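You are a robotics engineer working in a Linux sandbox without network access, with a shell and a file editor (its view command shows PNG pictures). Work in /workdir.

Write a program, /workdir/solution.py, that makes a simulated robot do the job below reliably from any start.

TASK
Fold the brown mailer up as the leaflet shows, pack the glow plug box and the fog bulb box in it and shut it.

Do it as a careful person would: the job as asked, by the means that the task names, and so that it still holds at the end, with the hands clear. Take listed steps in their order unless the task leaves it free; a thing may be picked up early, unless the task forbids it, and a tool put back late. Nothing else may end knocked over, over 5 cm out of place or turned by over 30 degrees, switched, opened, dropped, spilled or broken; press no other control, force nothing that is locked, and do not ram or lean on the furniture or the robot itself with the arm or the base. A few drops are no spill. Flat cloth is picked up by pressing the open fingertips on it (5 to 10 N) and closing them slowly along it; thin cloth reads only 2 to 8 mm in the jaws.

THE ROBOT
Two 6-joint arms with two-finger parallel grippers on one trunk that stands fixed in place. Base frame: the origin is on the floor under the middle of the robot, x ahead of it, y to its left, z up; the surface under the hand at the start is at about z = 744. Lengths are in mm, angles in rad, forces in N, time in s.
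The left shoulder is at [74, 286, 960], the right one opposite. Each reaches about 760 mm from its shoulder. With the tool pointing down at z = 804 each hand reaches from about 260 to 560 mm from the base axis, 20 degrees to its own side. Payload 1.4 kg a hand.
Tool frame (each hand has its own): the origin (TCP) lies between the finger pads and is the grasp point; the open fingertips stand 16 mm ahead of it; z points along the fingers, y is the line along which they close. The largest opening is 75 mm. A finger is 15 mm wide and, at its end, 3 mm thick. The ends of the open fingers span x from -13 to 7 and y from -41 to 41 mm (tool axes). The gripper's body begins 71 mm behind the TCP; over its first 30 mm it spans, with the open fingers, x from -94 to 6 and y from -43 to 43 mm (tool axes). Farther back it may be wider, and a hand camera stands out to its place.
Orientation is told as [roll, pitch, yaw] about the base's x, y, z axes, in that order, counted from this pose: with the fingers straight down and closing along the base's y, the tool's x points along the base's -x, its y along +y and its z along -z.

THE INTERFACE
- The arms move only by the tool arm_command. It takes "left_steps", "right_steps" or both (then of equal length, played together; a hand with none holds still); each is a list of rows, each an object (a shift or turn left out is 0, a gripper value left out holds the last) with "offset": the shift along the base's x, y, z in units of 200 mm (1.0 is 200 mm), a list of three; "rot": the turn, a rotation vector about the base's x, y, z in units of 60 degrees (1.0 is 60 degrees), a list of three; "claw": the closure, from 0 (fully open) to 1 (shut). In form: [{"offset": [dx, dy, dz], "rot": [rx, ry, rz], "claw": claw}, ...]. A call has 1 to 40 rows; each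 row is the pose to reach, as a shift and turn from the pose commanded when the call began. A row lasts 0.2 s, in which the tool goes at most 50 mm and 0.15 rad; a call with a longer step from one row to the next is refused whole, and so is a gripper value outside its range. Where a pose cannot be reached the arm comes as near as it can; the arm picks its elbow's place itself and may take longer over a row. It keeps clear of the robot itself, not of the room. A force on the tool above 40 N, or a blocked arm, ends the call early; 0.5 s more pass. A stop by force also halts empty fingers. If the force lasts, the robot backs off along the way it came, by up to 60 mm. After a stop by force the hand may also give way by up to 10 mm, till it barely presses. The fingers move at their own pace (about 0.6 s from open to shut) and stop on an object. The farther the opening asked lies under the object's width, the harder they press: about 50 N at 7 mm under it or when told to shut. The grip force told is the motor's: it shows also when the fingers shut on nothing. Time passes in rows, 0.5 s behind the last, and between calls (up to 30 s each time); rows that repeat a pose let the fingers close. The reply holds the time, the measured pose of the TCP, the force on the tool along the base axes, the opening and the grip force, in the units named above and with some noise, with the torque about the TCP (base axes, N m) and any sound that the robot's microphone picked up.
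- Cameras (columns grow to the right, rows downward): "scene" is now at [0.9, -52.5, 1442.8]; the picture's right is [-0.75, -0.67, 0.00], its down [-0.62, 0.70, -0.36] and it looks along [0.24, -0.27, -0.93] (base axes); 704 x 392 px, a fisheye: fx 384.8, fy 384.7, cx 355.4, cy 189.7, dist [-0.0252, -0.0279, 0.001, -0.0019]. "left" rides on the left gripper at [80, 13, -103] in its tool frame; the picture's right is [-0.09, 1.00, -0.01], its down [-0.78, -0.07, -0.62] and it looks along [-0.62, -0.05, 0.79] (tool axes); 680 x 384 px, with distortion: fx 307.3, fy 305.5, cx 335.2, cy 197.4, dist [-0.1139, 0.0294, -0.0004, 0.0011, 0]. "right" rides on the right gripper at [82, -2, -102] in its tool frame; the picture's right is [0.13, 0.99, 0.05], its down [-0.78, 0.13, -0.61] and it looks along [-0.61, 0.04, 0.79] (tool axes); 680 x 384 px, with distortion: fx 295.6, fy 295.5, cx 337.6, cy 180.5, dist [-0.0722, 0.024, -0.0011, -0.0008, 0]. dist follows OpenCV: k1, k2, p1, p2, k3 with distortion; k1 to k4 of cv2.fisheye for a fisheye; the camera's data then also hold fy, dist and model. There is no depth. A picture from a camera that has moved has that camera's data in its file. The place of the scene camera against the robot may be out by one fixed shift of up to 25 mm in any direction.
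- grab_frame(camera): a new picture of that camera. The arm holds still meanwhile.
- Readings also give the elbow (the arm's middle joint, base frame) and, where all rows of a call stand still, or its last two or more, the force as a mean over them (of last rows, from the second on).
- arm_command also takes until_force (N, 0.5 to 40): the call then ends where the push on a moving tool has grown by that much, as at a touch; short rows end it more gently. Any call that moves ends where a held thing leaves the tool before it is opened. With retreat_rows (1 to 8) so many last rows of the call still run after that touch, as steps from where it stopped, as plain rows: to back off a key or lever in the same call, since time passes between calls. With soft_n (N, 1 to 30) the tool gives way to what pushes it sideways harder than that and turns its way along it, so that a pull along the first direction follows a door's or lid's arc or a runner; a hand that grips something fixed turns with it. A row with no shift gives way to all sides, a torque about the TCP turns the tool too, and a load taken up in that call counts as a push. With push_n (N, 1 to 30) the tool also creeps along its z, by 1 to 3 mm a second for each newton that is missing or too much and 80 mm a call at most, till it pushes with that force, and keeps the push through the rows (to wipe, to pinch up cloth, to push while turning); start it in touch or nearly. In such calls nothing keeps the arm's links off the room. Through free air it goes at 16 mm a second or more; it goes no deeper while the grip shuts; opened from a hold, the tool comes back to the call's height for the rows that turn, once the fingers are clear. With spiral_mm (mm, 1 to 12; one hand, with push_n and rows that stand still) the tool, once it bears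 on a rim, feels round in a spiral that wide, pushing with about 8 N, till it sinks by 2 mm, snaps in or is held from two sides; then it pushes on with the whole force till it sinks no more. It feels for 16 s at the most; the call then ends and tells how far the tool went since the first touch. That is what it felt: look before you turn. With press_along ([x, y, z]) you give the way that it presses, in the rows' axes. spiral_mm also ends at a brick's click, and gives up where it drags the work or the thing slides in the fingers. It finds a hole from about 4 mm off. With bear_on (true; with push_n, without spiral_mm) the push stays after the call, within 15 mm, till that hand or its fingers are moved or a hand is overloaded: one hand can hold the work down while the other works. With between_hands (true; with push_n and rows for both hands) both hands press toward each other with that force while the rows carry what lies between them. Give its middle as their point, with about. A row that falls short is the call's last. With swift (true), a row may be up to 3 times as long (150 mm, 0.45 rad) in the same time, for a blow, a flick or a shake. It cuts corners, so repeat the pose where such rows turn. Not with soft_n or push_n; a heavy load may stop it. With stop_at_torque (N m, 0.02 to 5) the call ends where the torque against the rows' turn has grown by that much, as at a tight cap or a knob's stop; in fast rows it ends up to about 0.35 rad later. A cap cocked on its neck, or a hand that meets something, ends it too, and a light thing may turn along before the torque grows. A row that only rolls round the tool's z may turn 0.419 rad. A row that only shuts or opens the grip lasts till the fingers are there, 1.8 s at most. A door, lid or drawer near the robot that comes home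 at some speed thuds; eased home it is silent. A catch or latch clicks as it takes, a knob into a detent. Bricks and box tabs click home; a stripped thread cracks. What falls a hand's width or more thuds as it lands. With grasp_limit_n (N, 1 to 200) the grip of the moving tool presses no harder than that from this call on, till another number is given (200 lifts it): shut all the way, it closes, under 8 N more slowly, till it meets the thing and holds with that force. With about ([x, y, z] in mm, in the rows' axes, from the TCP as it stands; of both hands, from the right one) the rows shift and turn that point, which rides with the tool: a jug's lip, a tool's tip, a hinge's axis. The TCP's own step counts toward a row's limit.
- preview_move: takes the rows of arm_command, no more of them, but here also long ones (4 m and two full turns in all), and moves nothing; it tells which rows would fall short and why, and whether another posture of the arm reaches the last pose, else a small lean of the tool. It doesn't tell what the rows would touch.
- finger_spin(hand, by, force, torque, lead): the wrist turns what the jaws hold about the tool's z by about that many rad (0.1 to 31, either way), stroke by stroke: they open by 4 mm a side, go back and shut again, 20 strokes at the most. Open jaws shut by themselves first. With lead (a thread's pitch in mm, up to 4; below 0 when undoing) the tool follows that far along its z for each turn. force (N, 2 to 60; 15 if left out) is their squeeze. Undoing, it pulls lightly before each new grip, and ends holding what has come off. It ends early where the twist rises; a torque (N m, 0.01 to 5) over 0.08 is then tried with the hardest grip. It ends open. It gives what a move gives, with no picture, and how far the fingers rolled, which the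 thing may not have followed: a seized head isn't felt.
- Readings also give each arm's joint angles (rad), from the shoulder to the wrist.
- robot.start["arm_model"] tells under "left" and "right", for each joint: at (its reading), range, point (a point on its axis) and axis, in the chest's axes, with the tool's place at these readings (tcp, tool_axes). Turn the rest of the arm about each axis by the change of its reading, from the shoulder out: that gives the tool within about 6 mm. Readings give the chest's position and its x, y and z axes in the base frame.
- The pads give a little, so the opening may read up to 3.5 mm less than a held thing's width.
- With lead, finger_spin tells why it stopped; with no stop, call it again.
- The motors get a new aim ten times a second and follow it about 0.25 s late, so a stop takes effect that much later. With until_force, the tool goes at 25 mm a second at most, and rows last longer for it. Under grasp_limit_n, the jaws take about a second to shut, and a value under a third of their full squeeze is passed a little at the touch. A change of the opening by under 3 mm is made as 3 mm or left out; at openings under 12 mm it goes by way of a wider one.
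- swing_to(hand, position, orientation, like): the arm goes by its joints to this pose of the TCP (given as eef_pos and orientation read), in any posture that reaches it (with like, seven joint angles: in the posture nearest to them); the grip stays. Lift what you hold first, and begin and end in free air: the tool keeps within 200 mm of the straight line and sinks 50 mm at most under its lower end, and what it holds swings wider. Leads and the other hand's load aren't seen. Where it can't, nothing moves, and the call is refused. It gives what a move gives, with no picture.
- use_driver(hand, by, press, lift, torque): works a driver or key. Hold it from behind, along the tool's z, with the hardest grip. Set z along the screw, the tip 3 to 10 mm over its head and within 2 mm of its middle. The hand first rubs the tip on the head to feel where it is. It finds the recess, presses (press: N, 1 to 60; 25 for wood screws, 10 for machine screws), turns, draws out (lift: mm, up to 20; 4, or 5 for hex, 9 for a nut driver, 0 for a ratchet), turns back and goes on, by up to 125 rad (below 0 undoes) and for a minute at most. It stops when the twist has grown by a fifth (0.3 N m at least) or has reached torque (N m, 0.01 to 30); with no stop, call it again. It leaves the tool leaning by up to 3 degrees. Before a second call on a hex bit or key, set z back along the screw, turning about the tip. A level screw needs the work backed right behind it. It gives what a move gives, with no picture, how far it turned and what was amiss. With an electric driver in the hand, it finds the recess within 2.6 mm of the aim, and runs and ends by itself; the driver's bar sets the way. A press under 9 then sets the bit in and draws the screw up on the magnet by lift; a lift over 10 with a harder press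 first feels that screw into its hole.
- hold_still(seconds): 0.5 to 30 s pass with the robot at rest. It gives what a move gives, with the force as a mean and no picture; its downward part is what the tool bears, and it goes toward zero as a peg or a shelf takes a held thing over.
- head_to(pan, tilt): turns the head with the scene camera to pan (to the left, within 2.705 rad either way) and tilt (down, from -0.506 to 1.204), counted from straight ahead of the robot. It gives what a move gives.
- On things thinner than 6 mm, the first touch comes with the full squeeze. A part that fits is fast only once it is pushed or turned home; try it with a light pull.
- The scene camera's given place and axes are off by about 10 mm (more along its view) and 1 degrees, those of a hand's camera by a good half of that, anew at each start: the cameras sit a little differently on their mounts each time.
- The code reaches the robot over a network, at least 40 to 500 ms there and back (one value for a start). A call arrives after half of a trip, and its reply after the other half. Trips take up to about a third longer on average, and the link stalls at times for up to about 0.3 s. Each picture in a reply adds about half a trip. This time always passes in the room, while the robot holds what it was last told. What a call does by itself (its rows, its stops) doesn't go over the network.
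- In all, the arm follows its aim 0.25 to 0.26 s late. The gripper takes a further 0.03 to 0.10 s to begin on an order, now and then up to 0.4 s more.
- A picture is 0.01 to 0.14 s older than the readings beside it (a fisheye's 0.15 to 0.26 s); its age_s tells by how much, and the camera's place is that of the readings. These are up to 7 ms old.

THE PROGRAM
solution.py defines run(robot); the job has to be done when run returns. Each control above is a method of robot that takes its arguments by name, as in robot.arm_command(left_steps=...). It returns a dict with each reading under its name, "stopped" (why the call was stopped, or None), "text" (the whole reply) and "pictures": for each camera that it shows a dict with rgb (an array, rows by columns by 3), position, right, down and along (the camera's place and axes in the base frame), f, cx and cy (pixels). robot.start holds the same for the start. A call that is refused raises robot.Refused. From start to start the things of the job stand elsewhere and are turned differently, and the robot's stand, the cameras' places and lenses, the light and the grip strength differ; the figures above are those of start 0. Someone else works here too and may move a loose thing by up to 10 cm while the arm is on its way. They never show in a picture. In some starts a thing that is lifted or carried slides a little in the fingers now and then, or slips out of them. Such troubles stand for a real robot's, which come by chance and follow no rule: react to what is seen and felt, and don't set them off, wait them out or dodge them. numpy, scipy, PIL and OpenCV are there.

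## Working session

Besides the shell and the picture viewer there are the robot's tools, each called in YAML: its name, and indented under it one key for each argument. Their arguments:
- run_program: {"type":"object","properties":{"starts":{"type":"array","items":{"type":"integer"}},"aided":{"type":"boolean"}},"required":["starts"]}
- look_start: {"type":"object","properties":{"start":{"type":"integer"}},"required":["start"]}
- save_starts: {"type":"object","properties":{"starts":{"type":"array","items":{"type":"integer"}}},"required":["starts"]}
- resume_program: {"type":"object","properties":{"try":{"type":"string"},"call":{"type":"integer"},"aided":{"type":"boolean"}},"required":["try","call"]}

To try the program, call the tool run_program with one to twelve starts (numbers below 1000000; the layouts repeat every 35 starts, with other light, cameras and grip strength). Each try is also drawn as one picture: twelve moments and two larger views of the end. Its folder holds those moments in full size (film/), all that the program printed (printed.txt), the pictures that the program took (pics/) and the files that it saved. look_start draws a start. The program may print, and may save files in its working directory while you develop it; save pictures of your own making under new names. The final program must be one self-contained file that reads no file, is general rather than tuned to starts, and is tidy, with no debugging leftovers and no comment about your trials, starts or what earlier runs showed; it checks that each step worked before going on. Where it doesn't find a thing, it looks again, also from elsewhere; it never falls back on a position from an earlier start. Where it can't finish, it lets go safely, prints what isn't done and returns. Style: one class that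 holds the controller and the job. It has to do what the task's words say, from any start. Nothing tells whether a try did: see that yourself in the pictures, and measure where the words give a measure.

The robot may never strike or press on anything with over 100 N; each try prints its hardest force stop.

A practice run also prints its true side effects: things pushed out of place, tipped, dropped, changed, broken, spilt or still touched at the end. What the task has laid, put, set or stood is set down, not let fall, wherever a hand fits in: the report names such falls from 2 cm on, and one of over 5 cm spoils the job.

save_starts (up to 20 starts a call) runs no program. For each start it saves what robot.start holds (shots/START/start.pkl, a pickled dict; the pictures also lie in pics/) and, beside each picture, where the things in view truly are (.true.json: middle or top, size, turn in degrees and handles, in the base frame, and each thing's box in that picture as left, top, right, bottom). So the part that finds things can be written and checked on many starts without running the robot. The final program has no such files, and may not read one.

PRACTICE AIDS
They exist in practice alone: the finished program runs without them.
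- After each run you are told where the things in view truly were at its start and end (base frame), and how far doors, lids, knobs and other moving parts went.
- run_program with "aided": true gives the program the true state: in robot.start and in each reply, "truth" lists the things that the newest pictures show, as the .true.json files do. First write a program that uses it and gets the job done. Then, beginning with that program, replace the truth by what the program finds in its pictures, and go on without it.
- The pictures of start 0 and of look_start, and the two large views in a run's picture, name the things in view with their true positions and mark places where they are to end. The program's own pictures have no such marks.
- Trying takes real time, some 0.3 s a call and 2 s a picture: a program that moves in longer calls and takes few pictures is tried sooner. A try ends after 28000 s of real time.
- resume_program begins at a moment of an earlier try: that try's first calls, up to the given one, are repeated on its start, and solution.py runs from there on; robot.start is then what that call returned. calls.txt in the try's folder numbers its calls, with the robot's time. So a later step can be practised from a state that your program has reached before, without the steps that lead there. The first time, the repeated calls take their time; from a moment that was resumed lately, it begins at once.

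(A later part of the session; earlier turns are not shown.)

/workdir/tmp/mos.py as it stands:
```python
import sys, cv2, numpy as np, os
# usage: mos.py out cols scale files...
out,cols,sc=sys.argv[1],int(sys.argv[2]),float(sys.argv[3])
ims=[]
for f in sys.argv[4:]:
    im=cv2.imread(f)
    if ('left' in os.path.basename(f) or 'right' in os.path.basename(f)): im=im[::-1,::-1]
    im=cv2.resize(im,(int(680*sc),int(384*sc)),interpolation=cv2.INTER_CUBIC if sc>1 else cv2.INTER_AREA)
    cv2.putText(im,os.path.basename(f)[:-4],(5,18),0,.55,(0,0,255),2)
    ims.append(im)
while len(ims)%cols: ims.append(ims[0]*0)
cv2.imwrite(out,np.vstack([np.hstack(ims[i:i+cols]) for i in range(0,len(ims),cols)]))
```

```bash
cd /workdir && cat src/a_head.py src/b_motion.py
```

```text
"""Folds a flat mailer up, packs the glow plug box and the fog bulb box in it and shuts it.

Lengths are in mm and angles in degrees, except for joints and rotation vectors (rad). A pose is a
4 x 4 matrix; a hand's pose is that of the middle between its fingertips. The mailer's frame lies on
the table under the middle of its floor, with x toward the lid and y to the left.
"""
import cv2
import numpy as np
from scipy.ndimage import gaussian_filter1d, map_coordinates
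from scipy.optimize import least_squares
from scipy.spatial.transform import Rotation

inv = np.linalg.inv
norm = np.linalg.norm

# ---------------------------------------------------------------------------------------- the robot
SIDE = {'left': 1, 'right': -1}
OTHER = {'left': 'right', 'right': 'left'}
DOWN = np.diag([-1., 1., -1.])
TIP_AHEAD = 16.                           # from the TCP to the fingertips
WRIST_TO_TIP = np.array([44, 0, 182.3])
UPPER_ARM, FOREARM, FOREARM_BEND, WRIST_DROP = 264., np.hypot(245, 60), np.arctan2(60, 245), 74.
JOINT_LOW = np.array([-2.58, -1.536, .035, -1.536, -1.536, -2.059])
JOINT_HIGH = np.array([2.58, 2.059, 3.054, 1.536, 1.536, 2.059])
JOINT_STIFFNESS = np.array([250, 280, 280, 14, 11, 10]) * 1e3    # N mm a rad
JOINT_LAG = np.array([0, 0, 0, .85, .85, .85])                   # rows
OPEN = 75.
HAND_BALLS = np.array([[84, 0, -128, 31], [-44, 0, -100, 64], [-44, 0, -182, 50]])   # camera, body, wrist
FINGER_CORNERS = np.array([[5.5, -38.7, 0], [5.5, 38.7, 0]])   # what a hand's camera sees foremost
# How far an arm's readings may be out: shift, turn, six joints, shift and turn of its camera.
ARM_DOUBT = np.r_[[6] * 3, [.012] * 3, .012, .006, .008, [.04] * 3, [6] * 3, [.01] * 3]

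# --------------------------------------------------------------------------------------- the mailer
CARD = 3.                                 # thickness
# The left half of each panel on the flat blank: parent, hinge (axis across it, place), outline.
HALF_PANELS = {
    'floor': (None, None, [(-56.5, 0), (-56.5, 98), (56.5, 98), (56.5, 0)]),
    'front': ('floor', (0, -56.5), [(-98.5, 0), (-101.7, 7.8), (-109.5, 11), (-109.5, 95.5),
                                    (-56.5, 95.5), (-56.5, 0)]),
    'back': ('floor', (0, 56.5), [(56.5, 0), (56.5, 95.5), (109.5, 95.5), (109.5, 0)]),
    'lid': ('back', (0, 109.5), [(109.5, 0), (109.5, 88), (220, 88), (220, 0)]),
    'flap': ('lid', (0, 220), [(220, 0), (220, 83.2), (249, 83.2), (257, 79.5), (263.5, 73),
                               (267, 64), (267, 0)]),
    'front ear': ('front', (1, 94.7), [(-108, 95), (-106, 123), (-92, 148.2), (-63.5, 148.2),
                                       (-59.5, 144), (-59.5, 95)]),
    'back ear': ('back', (1, 94.7), [(59.5, 95), (59.5, 144), (63.5, 148.2), (92, 148.2),
                                     (106, 123), (108, 95)]),
    'outer': ('floor', (1, 98), [(-58, 98), (-58, 151.5), (58, 151.5), (58, 98)]),
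    'top': ('outer', (1, 151.5), [(-54, 151.5), (-53.7, 158), (53.7, 158), (54, 151.5)]),
    'inner': ('top', (1, 158), [(-53.7, 158), (-51, 209.7), (-40.5, 209.7), (-38.5, 212.5),
                                (-21, 212.5), (-19, 209.7), (19, 209.7), (21, 212.5), (38.5, 212.5),
                                (40.5, 209.7), (51, 209.7), (53.7, 158)]),
    'wing': ('lid', (1, 86.7), [(112.5, 87), (113.5, 95), (117, 102), (123.5, 110), (133, 117.3),
                                (144, 124), (158, 131.5), (197.5, 131.5), (212.5, 87)]),
}


class Failure(Exception):
    """A step could not be done."""


# ----------------------------------------------------------------------------------------- geometry
def turn(vector):
    return Rotation.from_rotvec(vector).as_matrix()


def pose(place=(0, 0, 0), axes=np.eye(3), point=(0, 0, 0)):
    """The pose with these axes that has its own point at the place."""
    result = np.eye(4)
    result[:3, :3] = axes
    result[:3, 3] = np.asarray(place, float) - axes @ np.asarray(point, float)
    return result


def from_vector(vector):
    return pose(vector[:3], turn(vector[3:6]))


def to_vector(frame):
    return np.r_[frame[:3, 3], Rotation.from_matrix(frame[:3, :3]).as_rotvec()]


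def flat_pose(x, y, z, yaw):
    return pose((x, y, z), turn([0, 0, np.radians(yaw)]))


def yaw_of(frame):
    return np.degrees(np.arctan2(frame[1, 0], frame[0, 0]))


def carry(frame, points):
    return np.asarray(points, float) @ frame[:3, :3].T + frame[:3, 3]


def sin(angle):
    return np.sin(np.radians(angle))


def cos(angle):
    return np.cos(np.radians(angle))


def aim(yaw=0., tilt=0., toward=0.):
    """A hand's axes: pointing down, turned by yaw, then tilted to point toward a bearing."""
    lean = np.radians(tilt) * np.array([sin(toward), -cos(toward), 0])
    return turn(lean) @ turn([0, 0, np.radians(yaw)]) @ DOWN


def pitched(axes, pitch):
    """These axes swung to point farther ahead."""
    return turn([0, -np.radians(pitch), 0]) @ axes


def between(start, end, share):
    twist = Rotation.from_matrix(end[:3, :3] @ start[:3, :3].T).as_rotvec()
    return pose(start[:3, 3] + share * (end - start)[:3, 3], turn(share * twist) @ start[:3, :3])


def joints_for(hand, tip):
    """The joint angles for a pose, and their least room to a limit (below 0 if out of reach)."""
    axes = tip[:3, :3]
    wrist = tip[:3, 3] - axes @ WRIST_TO_TIP - [60, 300 * SIDE[hand], 960]
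    bearing = np.arctan2(wrist[1], wrist[0])
    pitch, sway, roll = Rotation.from_matrix(turn([0, 0, -bearing]) @ axes @ DOWN).as_euler('YXZ')
    out = np.hypot(wrist[0], wrist[1]) - 20 + WRIST_DROP * np.sin(pitch)
    up = wrist[2] + WRIST_DROP * np.cos(pitch)
    stretch = (out ** 2 + up ** 2 - UPPER_ARM ** 2 - FOREARM ** 2) / (2 * UPPER_ARM * FOREARM)
    bend = np.arccos(np.clip(stretch, -1, 1))
    shoulder = np.arctan2(out, up) - np.arctan2(FOREARM * np.sin(bend), UPPER_ARM + FOREARM * np.cos(bend))
    elbow = bend + FOREARM_BEND
    joints = np.array([bearing, shoulder, elbow, pitch + np.pi - shoulder - elbow, sway, roll])
    room = min((joints - JOINT_LOW).min(), (JOINT_HIGH - joints).min(), bend - .15 - max(stretch - 1, 0))
    return joints, room


def pose_for(hand, joints):
    bearing, shoulder, elbow, wrist, sway, roll = joints
    pitch, forearm = shoulder + elbow + wrist - np.pi, shoulder + elbow - FOREARM_BEND
    out = 20 + UPPER_ARM * np.sin(shoulder) + FOREARM * np.sin(forearm) - WRIST_DROP * np.sin(pitch)
    up = UPPER_ARM * np.cos(shoulder) + FOREARM * np.cos(forearm) - WRIST_DROP * np.cos(pitch)
    axes = turn([0, 0, bearing]) @ Rotation.from_euler('YXZ', [pitch, sway, roll]).as_matrix() @ DOWN
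    place = (60 + out * np.cos(bearing), 300 * SIDE[hand] + out * np.sin(bearing), 960 + up)
    return pose(place, axes, -WRIST_TO_TIP)


def beam_room(tip):
    """How far a hand at this pose stays from the beam that carries the arms."""
    x, _, z = carry(tip, HAND_BALLS[:, :3]).T
    return min(np.hypot(np.maximum(x - 156, 0), np.maximum(abs(z - 890) - 30, 0)) - HAND_BALLS[:, 3])


def whole_panels():
    """name -> (parent, point on the hinge, axis that folds it up, outline running clockwise)"""
    panels = {}
    for name, (parent, hinge, half) in HALF_PANELS.items():
        left = np.array(half, float)
        right = left[::-1] * [1, -1]
        across, place = hinge or (0, 1)
        if across == 0:
            panels[name] = (parent, np.array([place, 0, CARD / 2]), np.array([0, -np.sign(place), 0]),
                            np.vstack([left, right[1:-1]]))
            continue
        for side, sign in SIDE.items():
            panels[f'{side} {name}'] = (parent if parent in panels else f'{side} {parent}',
                                        np.array([0, sign * place, CARD / 2]), np.array([sign, 0, 0]),
                                        left if sign > 0 else right)
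    return panels


PANELS = whole_panels()


def panel_poses(folds):
    """Where the points of each panel of the flat blank get to when the creases are at these angles."""
    poses = {None: np.eye(4)}
    for name, (parent, point, axis, _) in PANELS.items():
        poses[name] = poses[parent] @ pose(point, turn(np.radians(folds.get(name, 0)) * axis), point)
    return poses


def on_panel(name, point, *angles):
    """Where a point of a (left) panel is with the creases from the floor out to it at these angles."""
    chain = [name if name in PANELS else 'left ' + name]
    while PANELS[chain[0]][0] != 'floor':
        chain.insert(0, PANELS[chain[0]][0])
    return carry(panel_poses(dict(zip(chain, angles)))[chain[-1]], point)


def blank_rim(step=4.):
    """Points along the flat blank's upper edge and the outward direction at each."""
    outlines = [panel[3].astype(np.float32) for panel in PANELS.values()]
    rim = []
    for outline in outlines:
        for a, b in zip(outline, np.roll(outline, -1, 0)):
            count = int(norm(b - a) / step)
            out = np.array([a[1] - b[1], b[0] - a[0]]) / norm(b - a)
            for point in a + np.outer((np.arange(count) + .5) / max(count, 1), b - a):
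                if all(cv2.pointPolygonTest(other, tuple(point + 5 * out), True) < -3 for other in outlines):
                    rim.append([*point, CARD, *out, 0])
    return np.hsplit(np.array(rim), 2)


RIM, RIM_OUT = blank_rim()


# ----------------------------------------------------------------------------------------- pictures
def stated_camera(picture):
    axes = np.array([picture['right'], picture['down'], picture['along']]).T
    u, _, v = np.linalg.svd(axes)
    return pose(picture['position'], u @ v)


def project(picture, camera, points):
    """Pixels of points; NaN for those far outside the lens's field."""
    seen = carry(inv(camera), points)
    depth = np.where(np.hypot(seen[..., 0], seen[..., 1]) < 1.9 * seen[..., 2], seen[..., 2], np.nan)
    x, y, k = seen[..., 0] / depth, seen[..., 1] / depth, picture['dist']
    r2 = x * x + y * y + 1e-18
    if picture['model'] == 'fisheye':
        angle = np.arctan(np.sqrt(r2))
        scale = angle * np.polyval([*k[::-1], 1], angle ** 2) / np.sqrt(r2)
        x, y = x * scale, y * scale
    else:
        scale = np.polyval([k[4], k[1], k[0], 1], r2)
        x, y = (x * scale + 2 * k[2] * x * y + k[3] * (r2 + 2 * x * x),
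                y * scale + 2 * k[3] * x * y + k[2] * (r2 + 2 * y * y))
    return np.stack([picture['f'] * x + picture['cx'], picture['fy'] * y + picture['cy']], -1)


def sample(image, pixels):
    pixels = np.nan_to_num(pixels, nan=-9.)
    return map_coordinates(image, [pixels[..., 1], pixels[..., 0]], order=1, cval=np.nan)


def warmth_and_light(picture):
    """Per pixel, how far the colour leans from blue toward brown and yellow, and how bright it is."""
    rgb = cv2.GaussianBlur(picture['rgb'].astype(np.float32), (0, 0), .8)
    return np.log((rgb[..., 0] + .5 * rgb[..., 1] + 12) / (1.5 * rgb[..., 2] + 12)), rgb.mean(2)


def register_on_blank(picture, camera, reach=70):
    """Moves a camera (in the mailer's frame) till the flat blank's edge lies as in its picture.

    Gives the camera and the number of edge points that agree."""
    warmth, light = warmth_and_light(picture)
    inside, outside = (project(picture, camera, RIM + way * RIM_OUT) for way in (-25, 40))
    values = np.array([[sample(image, pixels) for image in (warmth, light)] for pixels in (inside, outside)])
    on, off = (part[:, np.isfinite(part[0])] for part in values)
    if on.shape[1] < 60:
        return camera, 0
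    card = np.median(on[:, on[1] > .7 * np.percentile(on[1], 85)], 1)
    off = off[:, (off[1] > .35 * card[1]) & (off[0] < card[0] - .12)]
    if off.shape[1] < 20:
        return camera, 0
    table = np.median(off, 1)
    dark = cv2.morphologyEx(np.uint8(light < .55 * table[1]), cv2.MORPH_OPEN, np.ones((9, 9)))
    hidden = cv2.dilate(dark, np.ones((5, 5))) > 0
    coarse = np.where(hidden, np.nan, 20. * (warmth > (card[0] + table[0]) / 2) * (light > .5 * card[1]))
    fine = np.where(hidden, np.nan, picture['rgb'] @ np.array([1, .3, -.6]))
    doubt, change = np.array([15, 15, 15, .08, .08, .08]), np.zeros(6)
    for span in [s for s in (70, 50, 35, 25, 15, 10, 6, 4, 3, 3) if s <= reach]:
        rough = span > 6
        view = camera @ from_vector(change * doubt)
        pixels = project(picture, view, RIM)
        along = project(picture, view, RIM + np.cross([0, 0, 1], RIM_OUT)) - pixels
        out = np.c_[-along[:, 1], along[:, 0]] / norm(along, axis=1)[:, None]
        steps = np.arange(-span - 4, span + 4.01, 1 if rough else .25)
        profiles = sample(coarse if rough else fine, pixels[:, None] + steps[:, None] * out[:, None])
        drop = np.nan_to_num(-gaussian_filter1d(profiles, 2 if rough else 3, order=1, truncate=2.5))
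        drop[:, abs(steps) > span] = 0
        offset = steps[(drop * np.exp(-.5 * rough * (steps / span) ** 2)).argmax(1)]
        found = (drop.max(1) > 1.5) & (abs(offset) < span)
        slopes = np.array([((project(picture, view @ from_vector(1e-3 * doubt * unit), RIM) - pixels) * out)
                           .sum(1)[found] / 1e-3 for unit in np.eye(6)]).T
        step, misses = robust_step(np.nan_to_num(slopes), offset[found], change, max(span / 6, .5), 6 if rough else 1)
        change += step
    return camera @ from_vector(change * doubt), int((abs(misses) < 1).sum())


def robust_step(slopes, offsets, change, scale, redundancy=1.):
    """One step of a fit that ignores stray offsets and draws the change toward zero."""
    step = np.zeros(len(change))
    for width in (3, 3, 3, 1, 1, 1, 1, 1):
        weighted = slopes.T / (1 + ((offsets - slopes @ step) / (scale * width)) ** 2) / (scale ** 2 * redundancy)
        step = np.linalg.solve(weighted @ slopes + np.eye(len(change)), weighted @ offsets - change)
    return step, offsets - slopes @ step


def find_fingertip(brightest, near):
    """The foremost pixel of the dark finger near a pixel; the fingers point up in the picture."""
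    size, zoom = 80, 4
    patch = cv2.getRectSubPix(brightest, (size, size), tuple(near))
    patch = cv2.resize(patch, None, fx=zoom, fy=zoom, interpolation=cv2.INTER_CUBIC)
    dark = np.uint8(patch < (np.percentile(patch, 2) + np.percentile(patch, 55)) / 2)
    labels = cv2.connectedComponents(cv2.morphologyEx(dark, cv2.MORPH_OPEN, np.ones((5, 5))))[1]
    rows, columns = np.nonzero(labels == 1 + np.bincount(labels[-1], minlength=2)[1:].argmax())
    tip = np.array([columns[rows < rows.min() + zoom].mean(), rows.min() - .5])
    return near + (tip + .5) / zoom - size / 2


class MailerJob:
    """The controller of the two arms and the job that they do."""

    def __init__(self, robot):
        self.robot = robot
        self.reading = robot.start
        self.arm_error = {hand: np.zeros(len(ARM_DOUBT)) for hand in SIDE}
        self.mount = {hand: inv(self.read_pose(hand)) @ stated_camera(robot.start['pictures'][hand])
                      for hand in SIDE}
        self.ordered = {hand: self.read_pose(hand) for hand in SIDE}
        self.opening = {hand: OPEN for hand in SIDE}
        self.mailer = pose((400, 0, 742))     # till it is seen, a frame over the table to move the hands in
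        self.folds = {}
        self.scene_camera = None

    # ------------------------------------------------------------------------------------- motion
    def read_pose(self, hand):
        axes = Rotation.from_euler('xyz', self.reading[hand + '_orientation']).as_matrix() @ DOWN
        return pose(self.reading[hand + '_eef_pos'], axes, (0, 0, -TIP_AHEAD))

    @staticmethod
    def corrected(hand, read, error):
        """Where a hand truly is when it reads this pose."""
        tip = pose_for(hand, joints_for(hand, read)[0] + error[6:12])
        return pose(tip[:3, 3] + error[:3], turn(error[3:6]) @ tip[:3, :3])

    def as_read(self, hand, tip):
        """What a hand reads when it is at this pose in the mailer's frame, and its joints' room."""
        error, tip = self.arm_error[hand], self.mailer @ tip
        joints, room = joints_for(hand, pose(tip[:3, 3] - error[:3], turn(-error[3:6]) @ tip[:3, :3]))
        read = pose_for(hand, joints - error[6:12])
        return read, min(room + .06, joints_for(hand, read)[1])

    def where(self, hand):
        """The hand's pose in the mailer's frame."""
        return inv(self.mailer) @ self.corrected(hand, self.read_pose(hand), self.arm_error[hand])

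    def goal(self, hand):
        """The pose last ordered, in the mailer's frame."""
        return inv(self.mailer) @ self.corrected(hand, self.ordered[hand], self.arm_error[hand])

    def within_reach(self, hand, tip, point=(0, 0, 0), room=.03):
        """The pose, leaning about its point as far as the robot's beam and the wrist's range demand."""
        place = carry(tip, point)
        for _ in range(40):
            if beam_room(self.as_read(hand, tip)[0]) > 20:
                break
            tip = pose(place, turn(.015 * self.mailer[1, :3]) @ tip[:3, :3], point)
        out = place - carry(inv(self.mailer), (60, 300 * SIDE[hand], 0))
        for tilt in range(50):
            leaning = pose(place, aim(0, tilt, np.degrees(np.arctan2(out[1], out[0]))) @ DOWN @ tip[:3, :3], point)
            if self.as_read(hand, leaning)[1] > room:
                return leaning
        return tip

    def station(self, hand, place, axes, opening=0., finger=0, force=None):
        """What to order for a fingertip (-1, 1 or 0 for the middle) to be at a place and push with a force.

        The place's height is that of the tip's lowest corner. The joints are springs, so the force
        comes from ordering them beyond the place."""
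        point = np.array([-1.5, finger * opening / 2, 0])
        faces = (0, 3 * finger) if finger else (-opening / 2 - 3, opening / 2 + 3)
        tip = self.within_reach(hand, pose(place, axes, point), point, .05)
        tip[2, 3] -= min(tip[2, :3] @ (x, y, 0) for x in (-8, 8) for y in faces)
        if force is None:
            return tip, opening
        joints = joints_for(hand, self.mailer @ tip)[0]
        places = np.array([carry(pose_for(hand, joints + nudge), point) for nudge in 1e-4 * np.eye(7, 6)])
        torques = (places[:6] - places[6]) / 1e-4 @ self.mailer[:3, :3] @ force
        return inv(self.mailer) @ pose_for(hand, joints + torques / JOINT_STIFFNESS), opening

    def sided(self, hand, place, axes, opening=0., finger=0, force=None):
        """A station told as for the left hand; the right hand gets its mirror image."""
        flip = np.diag([1, SIDE[hand], 1])
        return self.station(hand, flip @ place, flip @ axes @ flip, opening, finger * SIDE[hand],
                            None if force is None else flip @ force)

    def move(self, paths, pace=40., rest=0, **options):
        """Plays a path for each named hand, all in step, and tells whether they ran to their ends.

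        A path is a list of stations in the mailer's frame: poses, or pairs of pose and opening.
        A row goes pace mm at most and turns in proportion; rest rows of standing still follow."""
        swing = .035 + pace / 450
        rows = {hand: [(self.goal(hand), self.opening[hand])] for hand in paths}
        for stations in zip(*paths.values()):
            legs, count = {}, 1
            for hand, station in zip(paths, stations):
                start, was = rows[hand][-1]
                end, opening = station if isinstance(station, tuple) else (station, was)
                step = to_vector(inv(start) @ end)
                count = max(count, int(np.ceil(max(norm(step[:3]) / pace, norm(step[3:]) / swing) - 1e-6)))
                legs[hand] = start, end, was, opening
            for hand, (start, end, was, opening) in legs.items():
                rows[hand] += [(between(start, end, share), was + share * (opening - was))
                               for share in np.arange(1, count + 1) / count]
        rows = {hand: self.with_lead(hand, path + path[-1:] * (rest + 1)) for hand, path in rows.items()}
        length = len(next(iter(rows.values())))
        return all(self.play({hand: path[first:first + 40] for hand, path in rows.items()}, options)
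                   for first in range(0, length, 40))

    def with_lead(self, hand, path):
        """The poses to order for a path. The wrist's joints are slower than the arm's, so they are sent ahead."""
        joints = np.array([joints_for(hand, self.as_read(hand, self.within_reach(hand, tip))[0])[0] for tip, _ in path])
        joints[0] = joints_for(hand, self.ordered[hand])[0]
        for share in (1, .7, .4, .2, 0):
            reads = [pose_for(hand, row) for row in joints + share * JOINT_LAG * np.gradient(joints, axis=0)][1:]
            steps = np.array([to_vector(inv(a) @ b) for a, b in zip([self.ordered[hand]] + reads, reads)])
            if norm(steps[:, :3], axis=1).max() < 47 and norm(steps[:, 3:], axis=1).max() < .148:
                break
        return [(read, opening) for read, (_, opening) in zip(reads, path[1:])]

    def play(self, rows, options):
        """One call of the arms."""
        steps = {}
        for hand, path in rows.items():
            start = self.ordered[hand]
            steps[hand + '_steps'] = [
                {'offset': ((read - start)[:3, 3] - TIP_AHEAD * (read - start)[:3, 2]).dot(1 / 200).tolist(),
                 'rot': (to_vector(read @ inv(start))[3:] / np.radians(60)).tolist(),
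                 'claw': float(np.clip(1 - opening / OPEN, 0, 1))} for read, opening in path]
        self.reading = self.robot.arm_command(**steps, **options)
        whole = not self.reading['stopped'] and 'out of reach' not in self.reading['text']
        for hand, path in rows.items():
            self.ordered[hand], self.opening[hand] = path[-1]
        if not whole:
            self.ordered.update({hand: self.read_pose(hand) for hand in (SIDE if self.reading['stopped'] else rows)})
        return whole

    def shift(self, hand, by, **options):
        return self.move({hand: [pose(by) @ self.goal(hand)]}, **options)

    def in_room(self, place, axes):
        """A pose given in the robot's base frame, in the mailer's frame."""
        return inv(self.mailer) @ pose(place, axes)

    def park(self, *hands):
        """Takes hands out of the head camera's view of the table."""
        self.move({hand: [(self.in_room((230, 400 * SIDE[hand], 960), aim(30 * SIDE[hand])), OPEN)]
                   for hand in hands or SIDE})
```

```bash
cd /workdir && cat src/d_slide.py src/e_fold.py; cat dev/build.py tmp/show.sh
```

```text
    # ------------------------------------------------------------------------- sliding the mailer
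    def slide(self, spots, target, over=30):
        """Presses shut fingers on spots of the mailer and takes it along to a pose on the table."""
        start, middle = self.mailer, np.mean([(*spot, CARD) for spot in spots.values()], 0)
        twist = yaw_of(inv(start) @ target)
        way = [pose((1 - share) * carry(start, middle) + share * carry(target, middle),
                    turn([0, 0, np.radians(yaw_of(start) + share * twist)]), middle) for share in np.linspace(0, 1, 7)]
        places = {hand: np.array([carry(inv(start) @ frame, (*spot, CARD)) for frame in way])
                  for hand, spot in spots.items()}

        def at(hand, step, height=0., press=0., drag=0.):
            heading = np.gradient(places[hand], axis=0)[step]
            return self.station(hand, places[hand][step] + (0, 0, height), start[:3, :3].T @ aim(),
                                force=drag * heading / (norm(heading) + .5) - (0, 0, press))

        self.move({hand: [at(hand, 0, over)] for hand in spots})
        self.move({hand: [at(hand, 0, 5), at(hand, 0, 0, 8)] + [at(hand, step, 0, 8, 5) for step in range(len(way))]
                   for hand in spots}, pace=16)
        self.move({hand: [pose((0, 0, rise)) @ self.where(hand) for rise in (0, over)] for hand in spots}, pace=16)
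        self.mailer = target

    # ------------------------------------------------------------------------ ways to handle card
    def hold_down(self, hand, spot, axes, force=24., over=110):
        """Presses shut fingers on a spot of the mailer."""
        self.move({hand: [self.sided(hand, (*spot, z), axes) for z in (over, 25)]})
        self.move({hand: [self.sided(hand, (*spot, CARD), axes, force=(0, 0, -push)) for push in (0, 3, force)]}, pace=10)

    def withdraw(self, *hands, over=110):
        """Takes the load off hands, lifts them and brings them to their sides of the mailer."""
        eased = {hand: self.where(hand) for hand in hands}
        self.move({hand: [eased[hand], pose((0, 0, max(over - eased[hand][2, 3], 1))) @ eased[hand],
                          self.in_room((330, 290 * SIDE[hand], self.mailer[2, 3] + 150), aim(0, 10, 0))]
                   for hand in hands}, pace=35)

    def lift_edge(self, hand, way, pushes, pitches, opening):
        """Sets the outer fingertip on the table beside an edge, and takes the edge along a way by friction."""
        def at(place, force=None, pitch=pitches[0]):
            return self.sided(hand, place, pitched(aim(0, 6, -90), pitch), opening, 1, force)

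        beside = way[0] + (0, 8, 0)
        self.move({hand: [at(beside + (0, 0, z)) for z in (80, 15)]})
        self.move({hand: [at(beside), at(beside, (0, 0, -4))]}, pace=8, rest=1)
        self.move({hand: [at(way[0], (0, -7, -4)), at(way[0], (0, -5, -3))]}, pace=8)
        self.move({hand: list(map(at, way, pushes, pitches))[1:]}, pace=8)

    # ------------------------------------------------------------------------ front and back wall
    def raise_front(self):
        """The wall's crease is too stiff to lift it by its edge, so an ear serves as a handle."""
        hand, ear = 'right', 'right front ear'
        self.hold_down('left', (-22, 60), aim(-105, 20, -110))
        angles = np.arange(0, 61, 10)
        way = [on_panel('front ear', (-80, 148.2, 0), 0, angle) for angle in angles]
        self.lift_edge(hand, way, -4.5 * np.c_[0 * angles, cos(angles), sin(angles)], 0 * angles, 60)
        self.folds[ear] = 25

        def under(angle, depth, push):
            place = on_panel('front ear', (-84, 148.2, 0), 0, angle) - (0, 0, depth)
            return self.sided(hand, place, aim(0, 15, -90), min(60, 105 - angle), 1, (0, -push * cos(angle), 0))

        self.move({hand: [self.sided(hand, place, aim(0, 10, -90), 60, 1) for place in ((-80, 135, 52), (-84, 156, 30), (-84, 156, 6))]
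                   + [under(angle, max(15, angle - 58), 2) for angle in (22, 35, 50, 65, 80)]}, pace=10)
        self.folds[ear] = 75
        for start, end, rest in ((0, 50, 22), (21, 71, 36), (35, 85, 45)):
            self.grip_ear(start, 37)
            self.move({hand: [self.by_ear(angle, pull=2) for angle in np.linspace(start, end, 9)]}, pace=10)
            self.folds['front'] = end
            self.move({hand: [self.by_ear(angle) for angle in np.linspace(end, rest, 5)]}, pace=10)
            self.folds['front'] = rest

    def grip_ear(self, angle, pitch):
        self.move({'right': [(self.goal('right'), 24)]})
        self.grip_pitch = angle + pitch
        self.move({'right': [self.by_ear(angle, 24)] * 2 + [self.by_ear(angle)]}, pace=15, rest=1)
        self.folds['right front ear'] = 90

    def by_ear(self, angle, opening=0., pull=0.):
        """The right hand's station at the front ear, with the front wall at an angle to the table."""
        return self.sided('right', on_panel('front', (-80, 96, 17), angle), aim(0, self.grip_pitch - angle, 0), opening,
                          force=(pull * sin(angle), 0, pull * cos(angle)))

    def under_flap(self, angle, bend=0., push=0., off=(0, 0, 0)):
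        """The left hand's station with its lower finger under the side of the tuck flap."""
        axes = aim(0, 62, -90)
        place = on_panel('flap', (236, 83, -8 * sin(angle + bend)), angle, bend) + 22 * axes[:, 2] + off
        return self.sided('left', place, axes, OPEN, 1, push * np.array([-sin(angle), 0, cos(angle)]))

    def raise_back(self):
        """Rocks the blank up by its ear to get a finger under the tuck flap, then lifts lid and back wall."""
        self.grip_ear(44, 4)
        self.withdraw('left')
        self.move({'left': [self.under_flap(6, off=(0, 34, z)) for z in (70, 0)]}, pace=30)
        self.move({'right': [self.by_ear(angle) for angle in (30, 20, 12)]}, pace=10)
        self.move({'left': [self.under_flap(6)]}, pace=15)
        self.move({'right': [self.by_ear(angle) for angle in (20, 30)] + [self.by_ear(30, 24)]}, pace=10)
        self.move({'right': [(pose(by) @ self.goal('right'), 60) for by in ((0, -14, 0), (-10, -14, 55))]}, pace=20)
        self.folds['right front ear'] = 51
        self.hold_down('right', (-12, 25), aim(-85, 24, -25), 20)
        self.move({'left': [self.under_flap(angle, min(12, angle - 5), 1.5) for angle in range(10, 81, 5)]}, pace=16)
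        self.folds.update(back=80, lid=13)
        self.move({'left': [self.under_flap(*both) for both in ((70, 8), (60, 5), (50, 2), (40, 0), (32, 0))]
                   + [self.under_flap(32, off=(0, 70, 0))]}, pace=12)
        self.folds.update(back=42, lid=0)
        self.withdraw('left', over=150)
        self.withdraw('right')

    def by_wall(self, hand, angle, opening=0., up=0., depth=27.):
        """A hand's station astride the front wall, on its own side of the mailer."""
        steep = max(angle, 56)
        axes = pitched(aim(-90, 22, -90), (90 - steep) * (1 - up / 110))
        place = on_panel('front', (-56.5 - depth, 60, CARD / 2), angle) - (0, 0, 4)
        place += (53 - depth) / 2 * sin(steep - angle) * np.array([-sin(steep), 0, -cos(steep)])
        place[2] = max(place[2] - opening / 2 * cos(steep), 7)
        return self.sided(hand, place + (-min(up, 45) * cos(steep), 0, up), axes, opening)

    def grip_front(self, hand, angle):
        """Takes hold of the front wall and sets it to an angle."""
        now = self.folds['front']
        self.move({hand: [self.by_wall(hand, now, 46, up) for up in (110, 45)]})
        self.folds['front'] = max(now, 56)
        self.move({hand: [self.by_wall(hand, now, opening) for opening in (46, 30, 17, 17)]
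                   + [self.by_wall(hand, self.folds['front'])]}, pace=14, rest=1)
        self.turn_front(hand, angle)

    def turn_front(self, hand, angle):
        self.move({hand: [self.by_wall(hand, step) for step in np.linspace(self.folds['front'], angle, 4)]}, pace=10)
        self.folds['front'] = angle

    def release_front(self, hand, angle=56):
        self.turn_front(hand, angle)
        self.move({hand: [self.by_wall(hand, angle - 12, 40, up) for up in (0, 0, 45, 70)]}, pace=16)
        self.withdraw(hand)

    def behind_flap(self, hand, angle, bend=0., push=0., out=0.):
        """A hand's station with its shut fingers lying behind the side of the tuck flap."""
        axes = aim(0, 66, -90)
        thick = np.interp(angle + bend, (0, 90, 150), (8, 8, 5))
        place = on_panel('flap', (236, 83 + out, -thick), angle, bend) + 22 * axes[:, 2]
        return self.sided(hand, place + (0, 0, np.interp(angle, (80, 120), (0, 8))), axes,
                          force=push * np.array([-sin(angle), 0, cos(angle)]))

    def set_back(self):
        """Bends the back wall far over, so that it springs back to about upright."""
        self.hold_down('right', (-5, 146), aim(0, 32, -75))
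        start = self.folds['back'] - 12
        self.move({'left': [self.behind_flap('left', start, out=out) for out in (90, 0)]}, pace=30)
        for _ in range(5):
            self.move({'left': [self.behind_flap('left', angle, min(14, (angle - start) / 3), 1.5)
                                for angle in np.linspace(start, 142, 14)]}, pace=20)
            self.folds.update(back=139, lid=14)
            self.move({'left': [self.behind_flap('left', angle, (angle - 70) / 5) for angle in np.linspace(135, 68, 9)]}, pace=12)
            self.folds.update(back=80, lid=0)
            start = 68
        self.shift('left', (0, 90, 0), pace=25)
        self.withdraw(*SIDE)

    def nudge_back(self, hand):
        start = self.folds['back'] - 10
        self.move({hand: [self.behind_flap(hand, start, out=out) for out in (90, 0)]}, pace=30)
        self.move({hand: [self.behind_flap(hand, angle) for angle in (70, 80, 90, 96, 90, 85, 80, 75, 70)]}, pace=8)
        self.move({hand: [self.behind_flap(hand, 70, out=90)]})

    # ---------------------------------------------------------------------------- ears and sides
    def fold_ear(self, hand, wall):
        """Bends an ear far over with shut fingers, so that it springs back to about square."""
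        def behind(angle, push=0., up=0., gap=0.):
            point = (72, 134, -7) if wall == 'back' else (-75, 134, -7 - gap)
            place, ahead = (on_panel(wall + ' ear', point, self.folds[wall], angle + more) for more in (0, 1))
            yaw = np.interp(angle, (0, 120), (0, 48))
            axes = aim(yaw, 48, yaw - 90) if wall == 'back' else pitched(aim(0, 20, -90), min(.75 * yaw, 26))
            return self.sided(hand, place - up * axes[:, 2], axes, force=push * (ahead - place) / norm(ahead - place))

        ear = f'{hand} {wall} ear'
        start = self.folds.get(ear, 0) - 20
        self.move({hand: [behind(start, up=up, gap=20) for up in (110, 50)]})
        self.move({hand: [behind(start, gap=20)] + [behind(angle, 1.5) for angle in np.linspace(start + 10, 156, 14)]}, pace=10)
        self.folds[ear] = 156
        self.move({hand: [behind(angle) for angle in np.linspace(150, 62, 12)]}, pace=10)
        self.folds[ear] = 82
        self.move({hand: [behind(62, up=80)]})

    def rock_mailer(self, hand, angle):
        """Lifts the side of the mailer that is away from the hand that holds it."""
        edge = (0, 98 * SIDE[hand], 0)
        self.move({hand: [pose(edge, turn([-SIDE[hand] * np.radians(angle), 0, 0]), edge) @ self.goal(hand)]}, pace=10)

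    def by_side(self, hand, y, z, lean, opening=0., push=(0, 0)):
        """A hand's station with its inner fingertip in the plane across the side wall."""
        axes = pitched(aim(0, lean, -90), np.interp(lean, (25, 50), (26, 0)))
        return self.sided(hand, (-6, y, z), axes, opening, -1, (0, *push))

    def raise_side(self, hand):
        self.move({hand: [self.by_side(hand, 235, z, 52) for z in (70, 20)]})
        self.rock_mailer(OTHER[hand], 9)
        self.move({hand: [self.by_side(hand, y, 8, 52) for y in (228, 188)]}, pace=12)
        self.rock_mailer(OTHER[hand], -9)
        self.move({hand: [self.by_side(hand, *on_panel('outer', (0, 186, -4), angle)[1:], np.interp(angle, (30, 90), (52, 25)),
                                       push=(-sin(angle), cos(angle))) for angle in range(10, 91, 10)]}, pace=14)
        self.folds[hand + ' outer'] = 90

    def roll_side(self, hand):
        """Rolls the inner half of a side wall over the ears till its tabs take."""
        for part in ((20, 40, 60, 75, 90), (105, 120), (135, 150), (165, 178)):
            way = []
            for angle in part:
                y, z = 94 - 35 * sin(angle) + 5 * cos(angle), 57 + 35 * cos(angle) + 4 * sin(angle)
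                lean = np.interp(angle, (0, 60, 120, 170), (25, 18, 15, 0))
                outer = np.interp(angle, (0, 50, 100, 130), (100, 110, 110, 101))
                way.append(self.by_side(hand, y, z, lean, (outer - y) / cos(lean), (0, -2 * sin(angle))))
            if not self.move({hand: way}, pace=8):
                return
            self.folds.update({hand + ' top': angle / 2, hand + ' inner': angle / 2})
            self.pics(hand[0])
        self.move({hand: [self.by_side(hand, 95, z, 0)]}, rest=2)
# build.py exp.py [try call]  -> solution.py with harness
import sys,glob,pickle,zlib,base64
src=''.join(open(f).read() for f in sorted(glob.glob('/workdir/src/[a-y]_*.py')))
st,n0='',0
if len(sys.argv)>2:
    n0=int(sys.argv[3]); st=base64.b85encode(zlib.compress(pickle.load(open(f'/workdir/runs/{sys.argv[2]}/rec.pkl','rb'))[1][n0])).decode()
open('/workdir/solution.py','w').write(src+open('/workdir/dev/harness.py').read()+f'STATE={st!r}\nN0={n0}\n'+open(sys.argv[1]).read())
import py_compile; py_compile.compile('/workdir/solution.py',doraise=True)
# show.sh npics [cols scale]
cd /workdir; D=$(ls -dt runs/* | head -1); echo $D; cut -c1-230 $D/log.txt; [ "${1:-0}" -gt 0 ] && python3 tmp/mos.py tmp/a.png ${2:-2} ${3:-1} $(ls $D/pics/*.png | tail -n $1); tail -3 $D/printed.txt
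```

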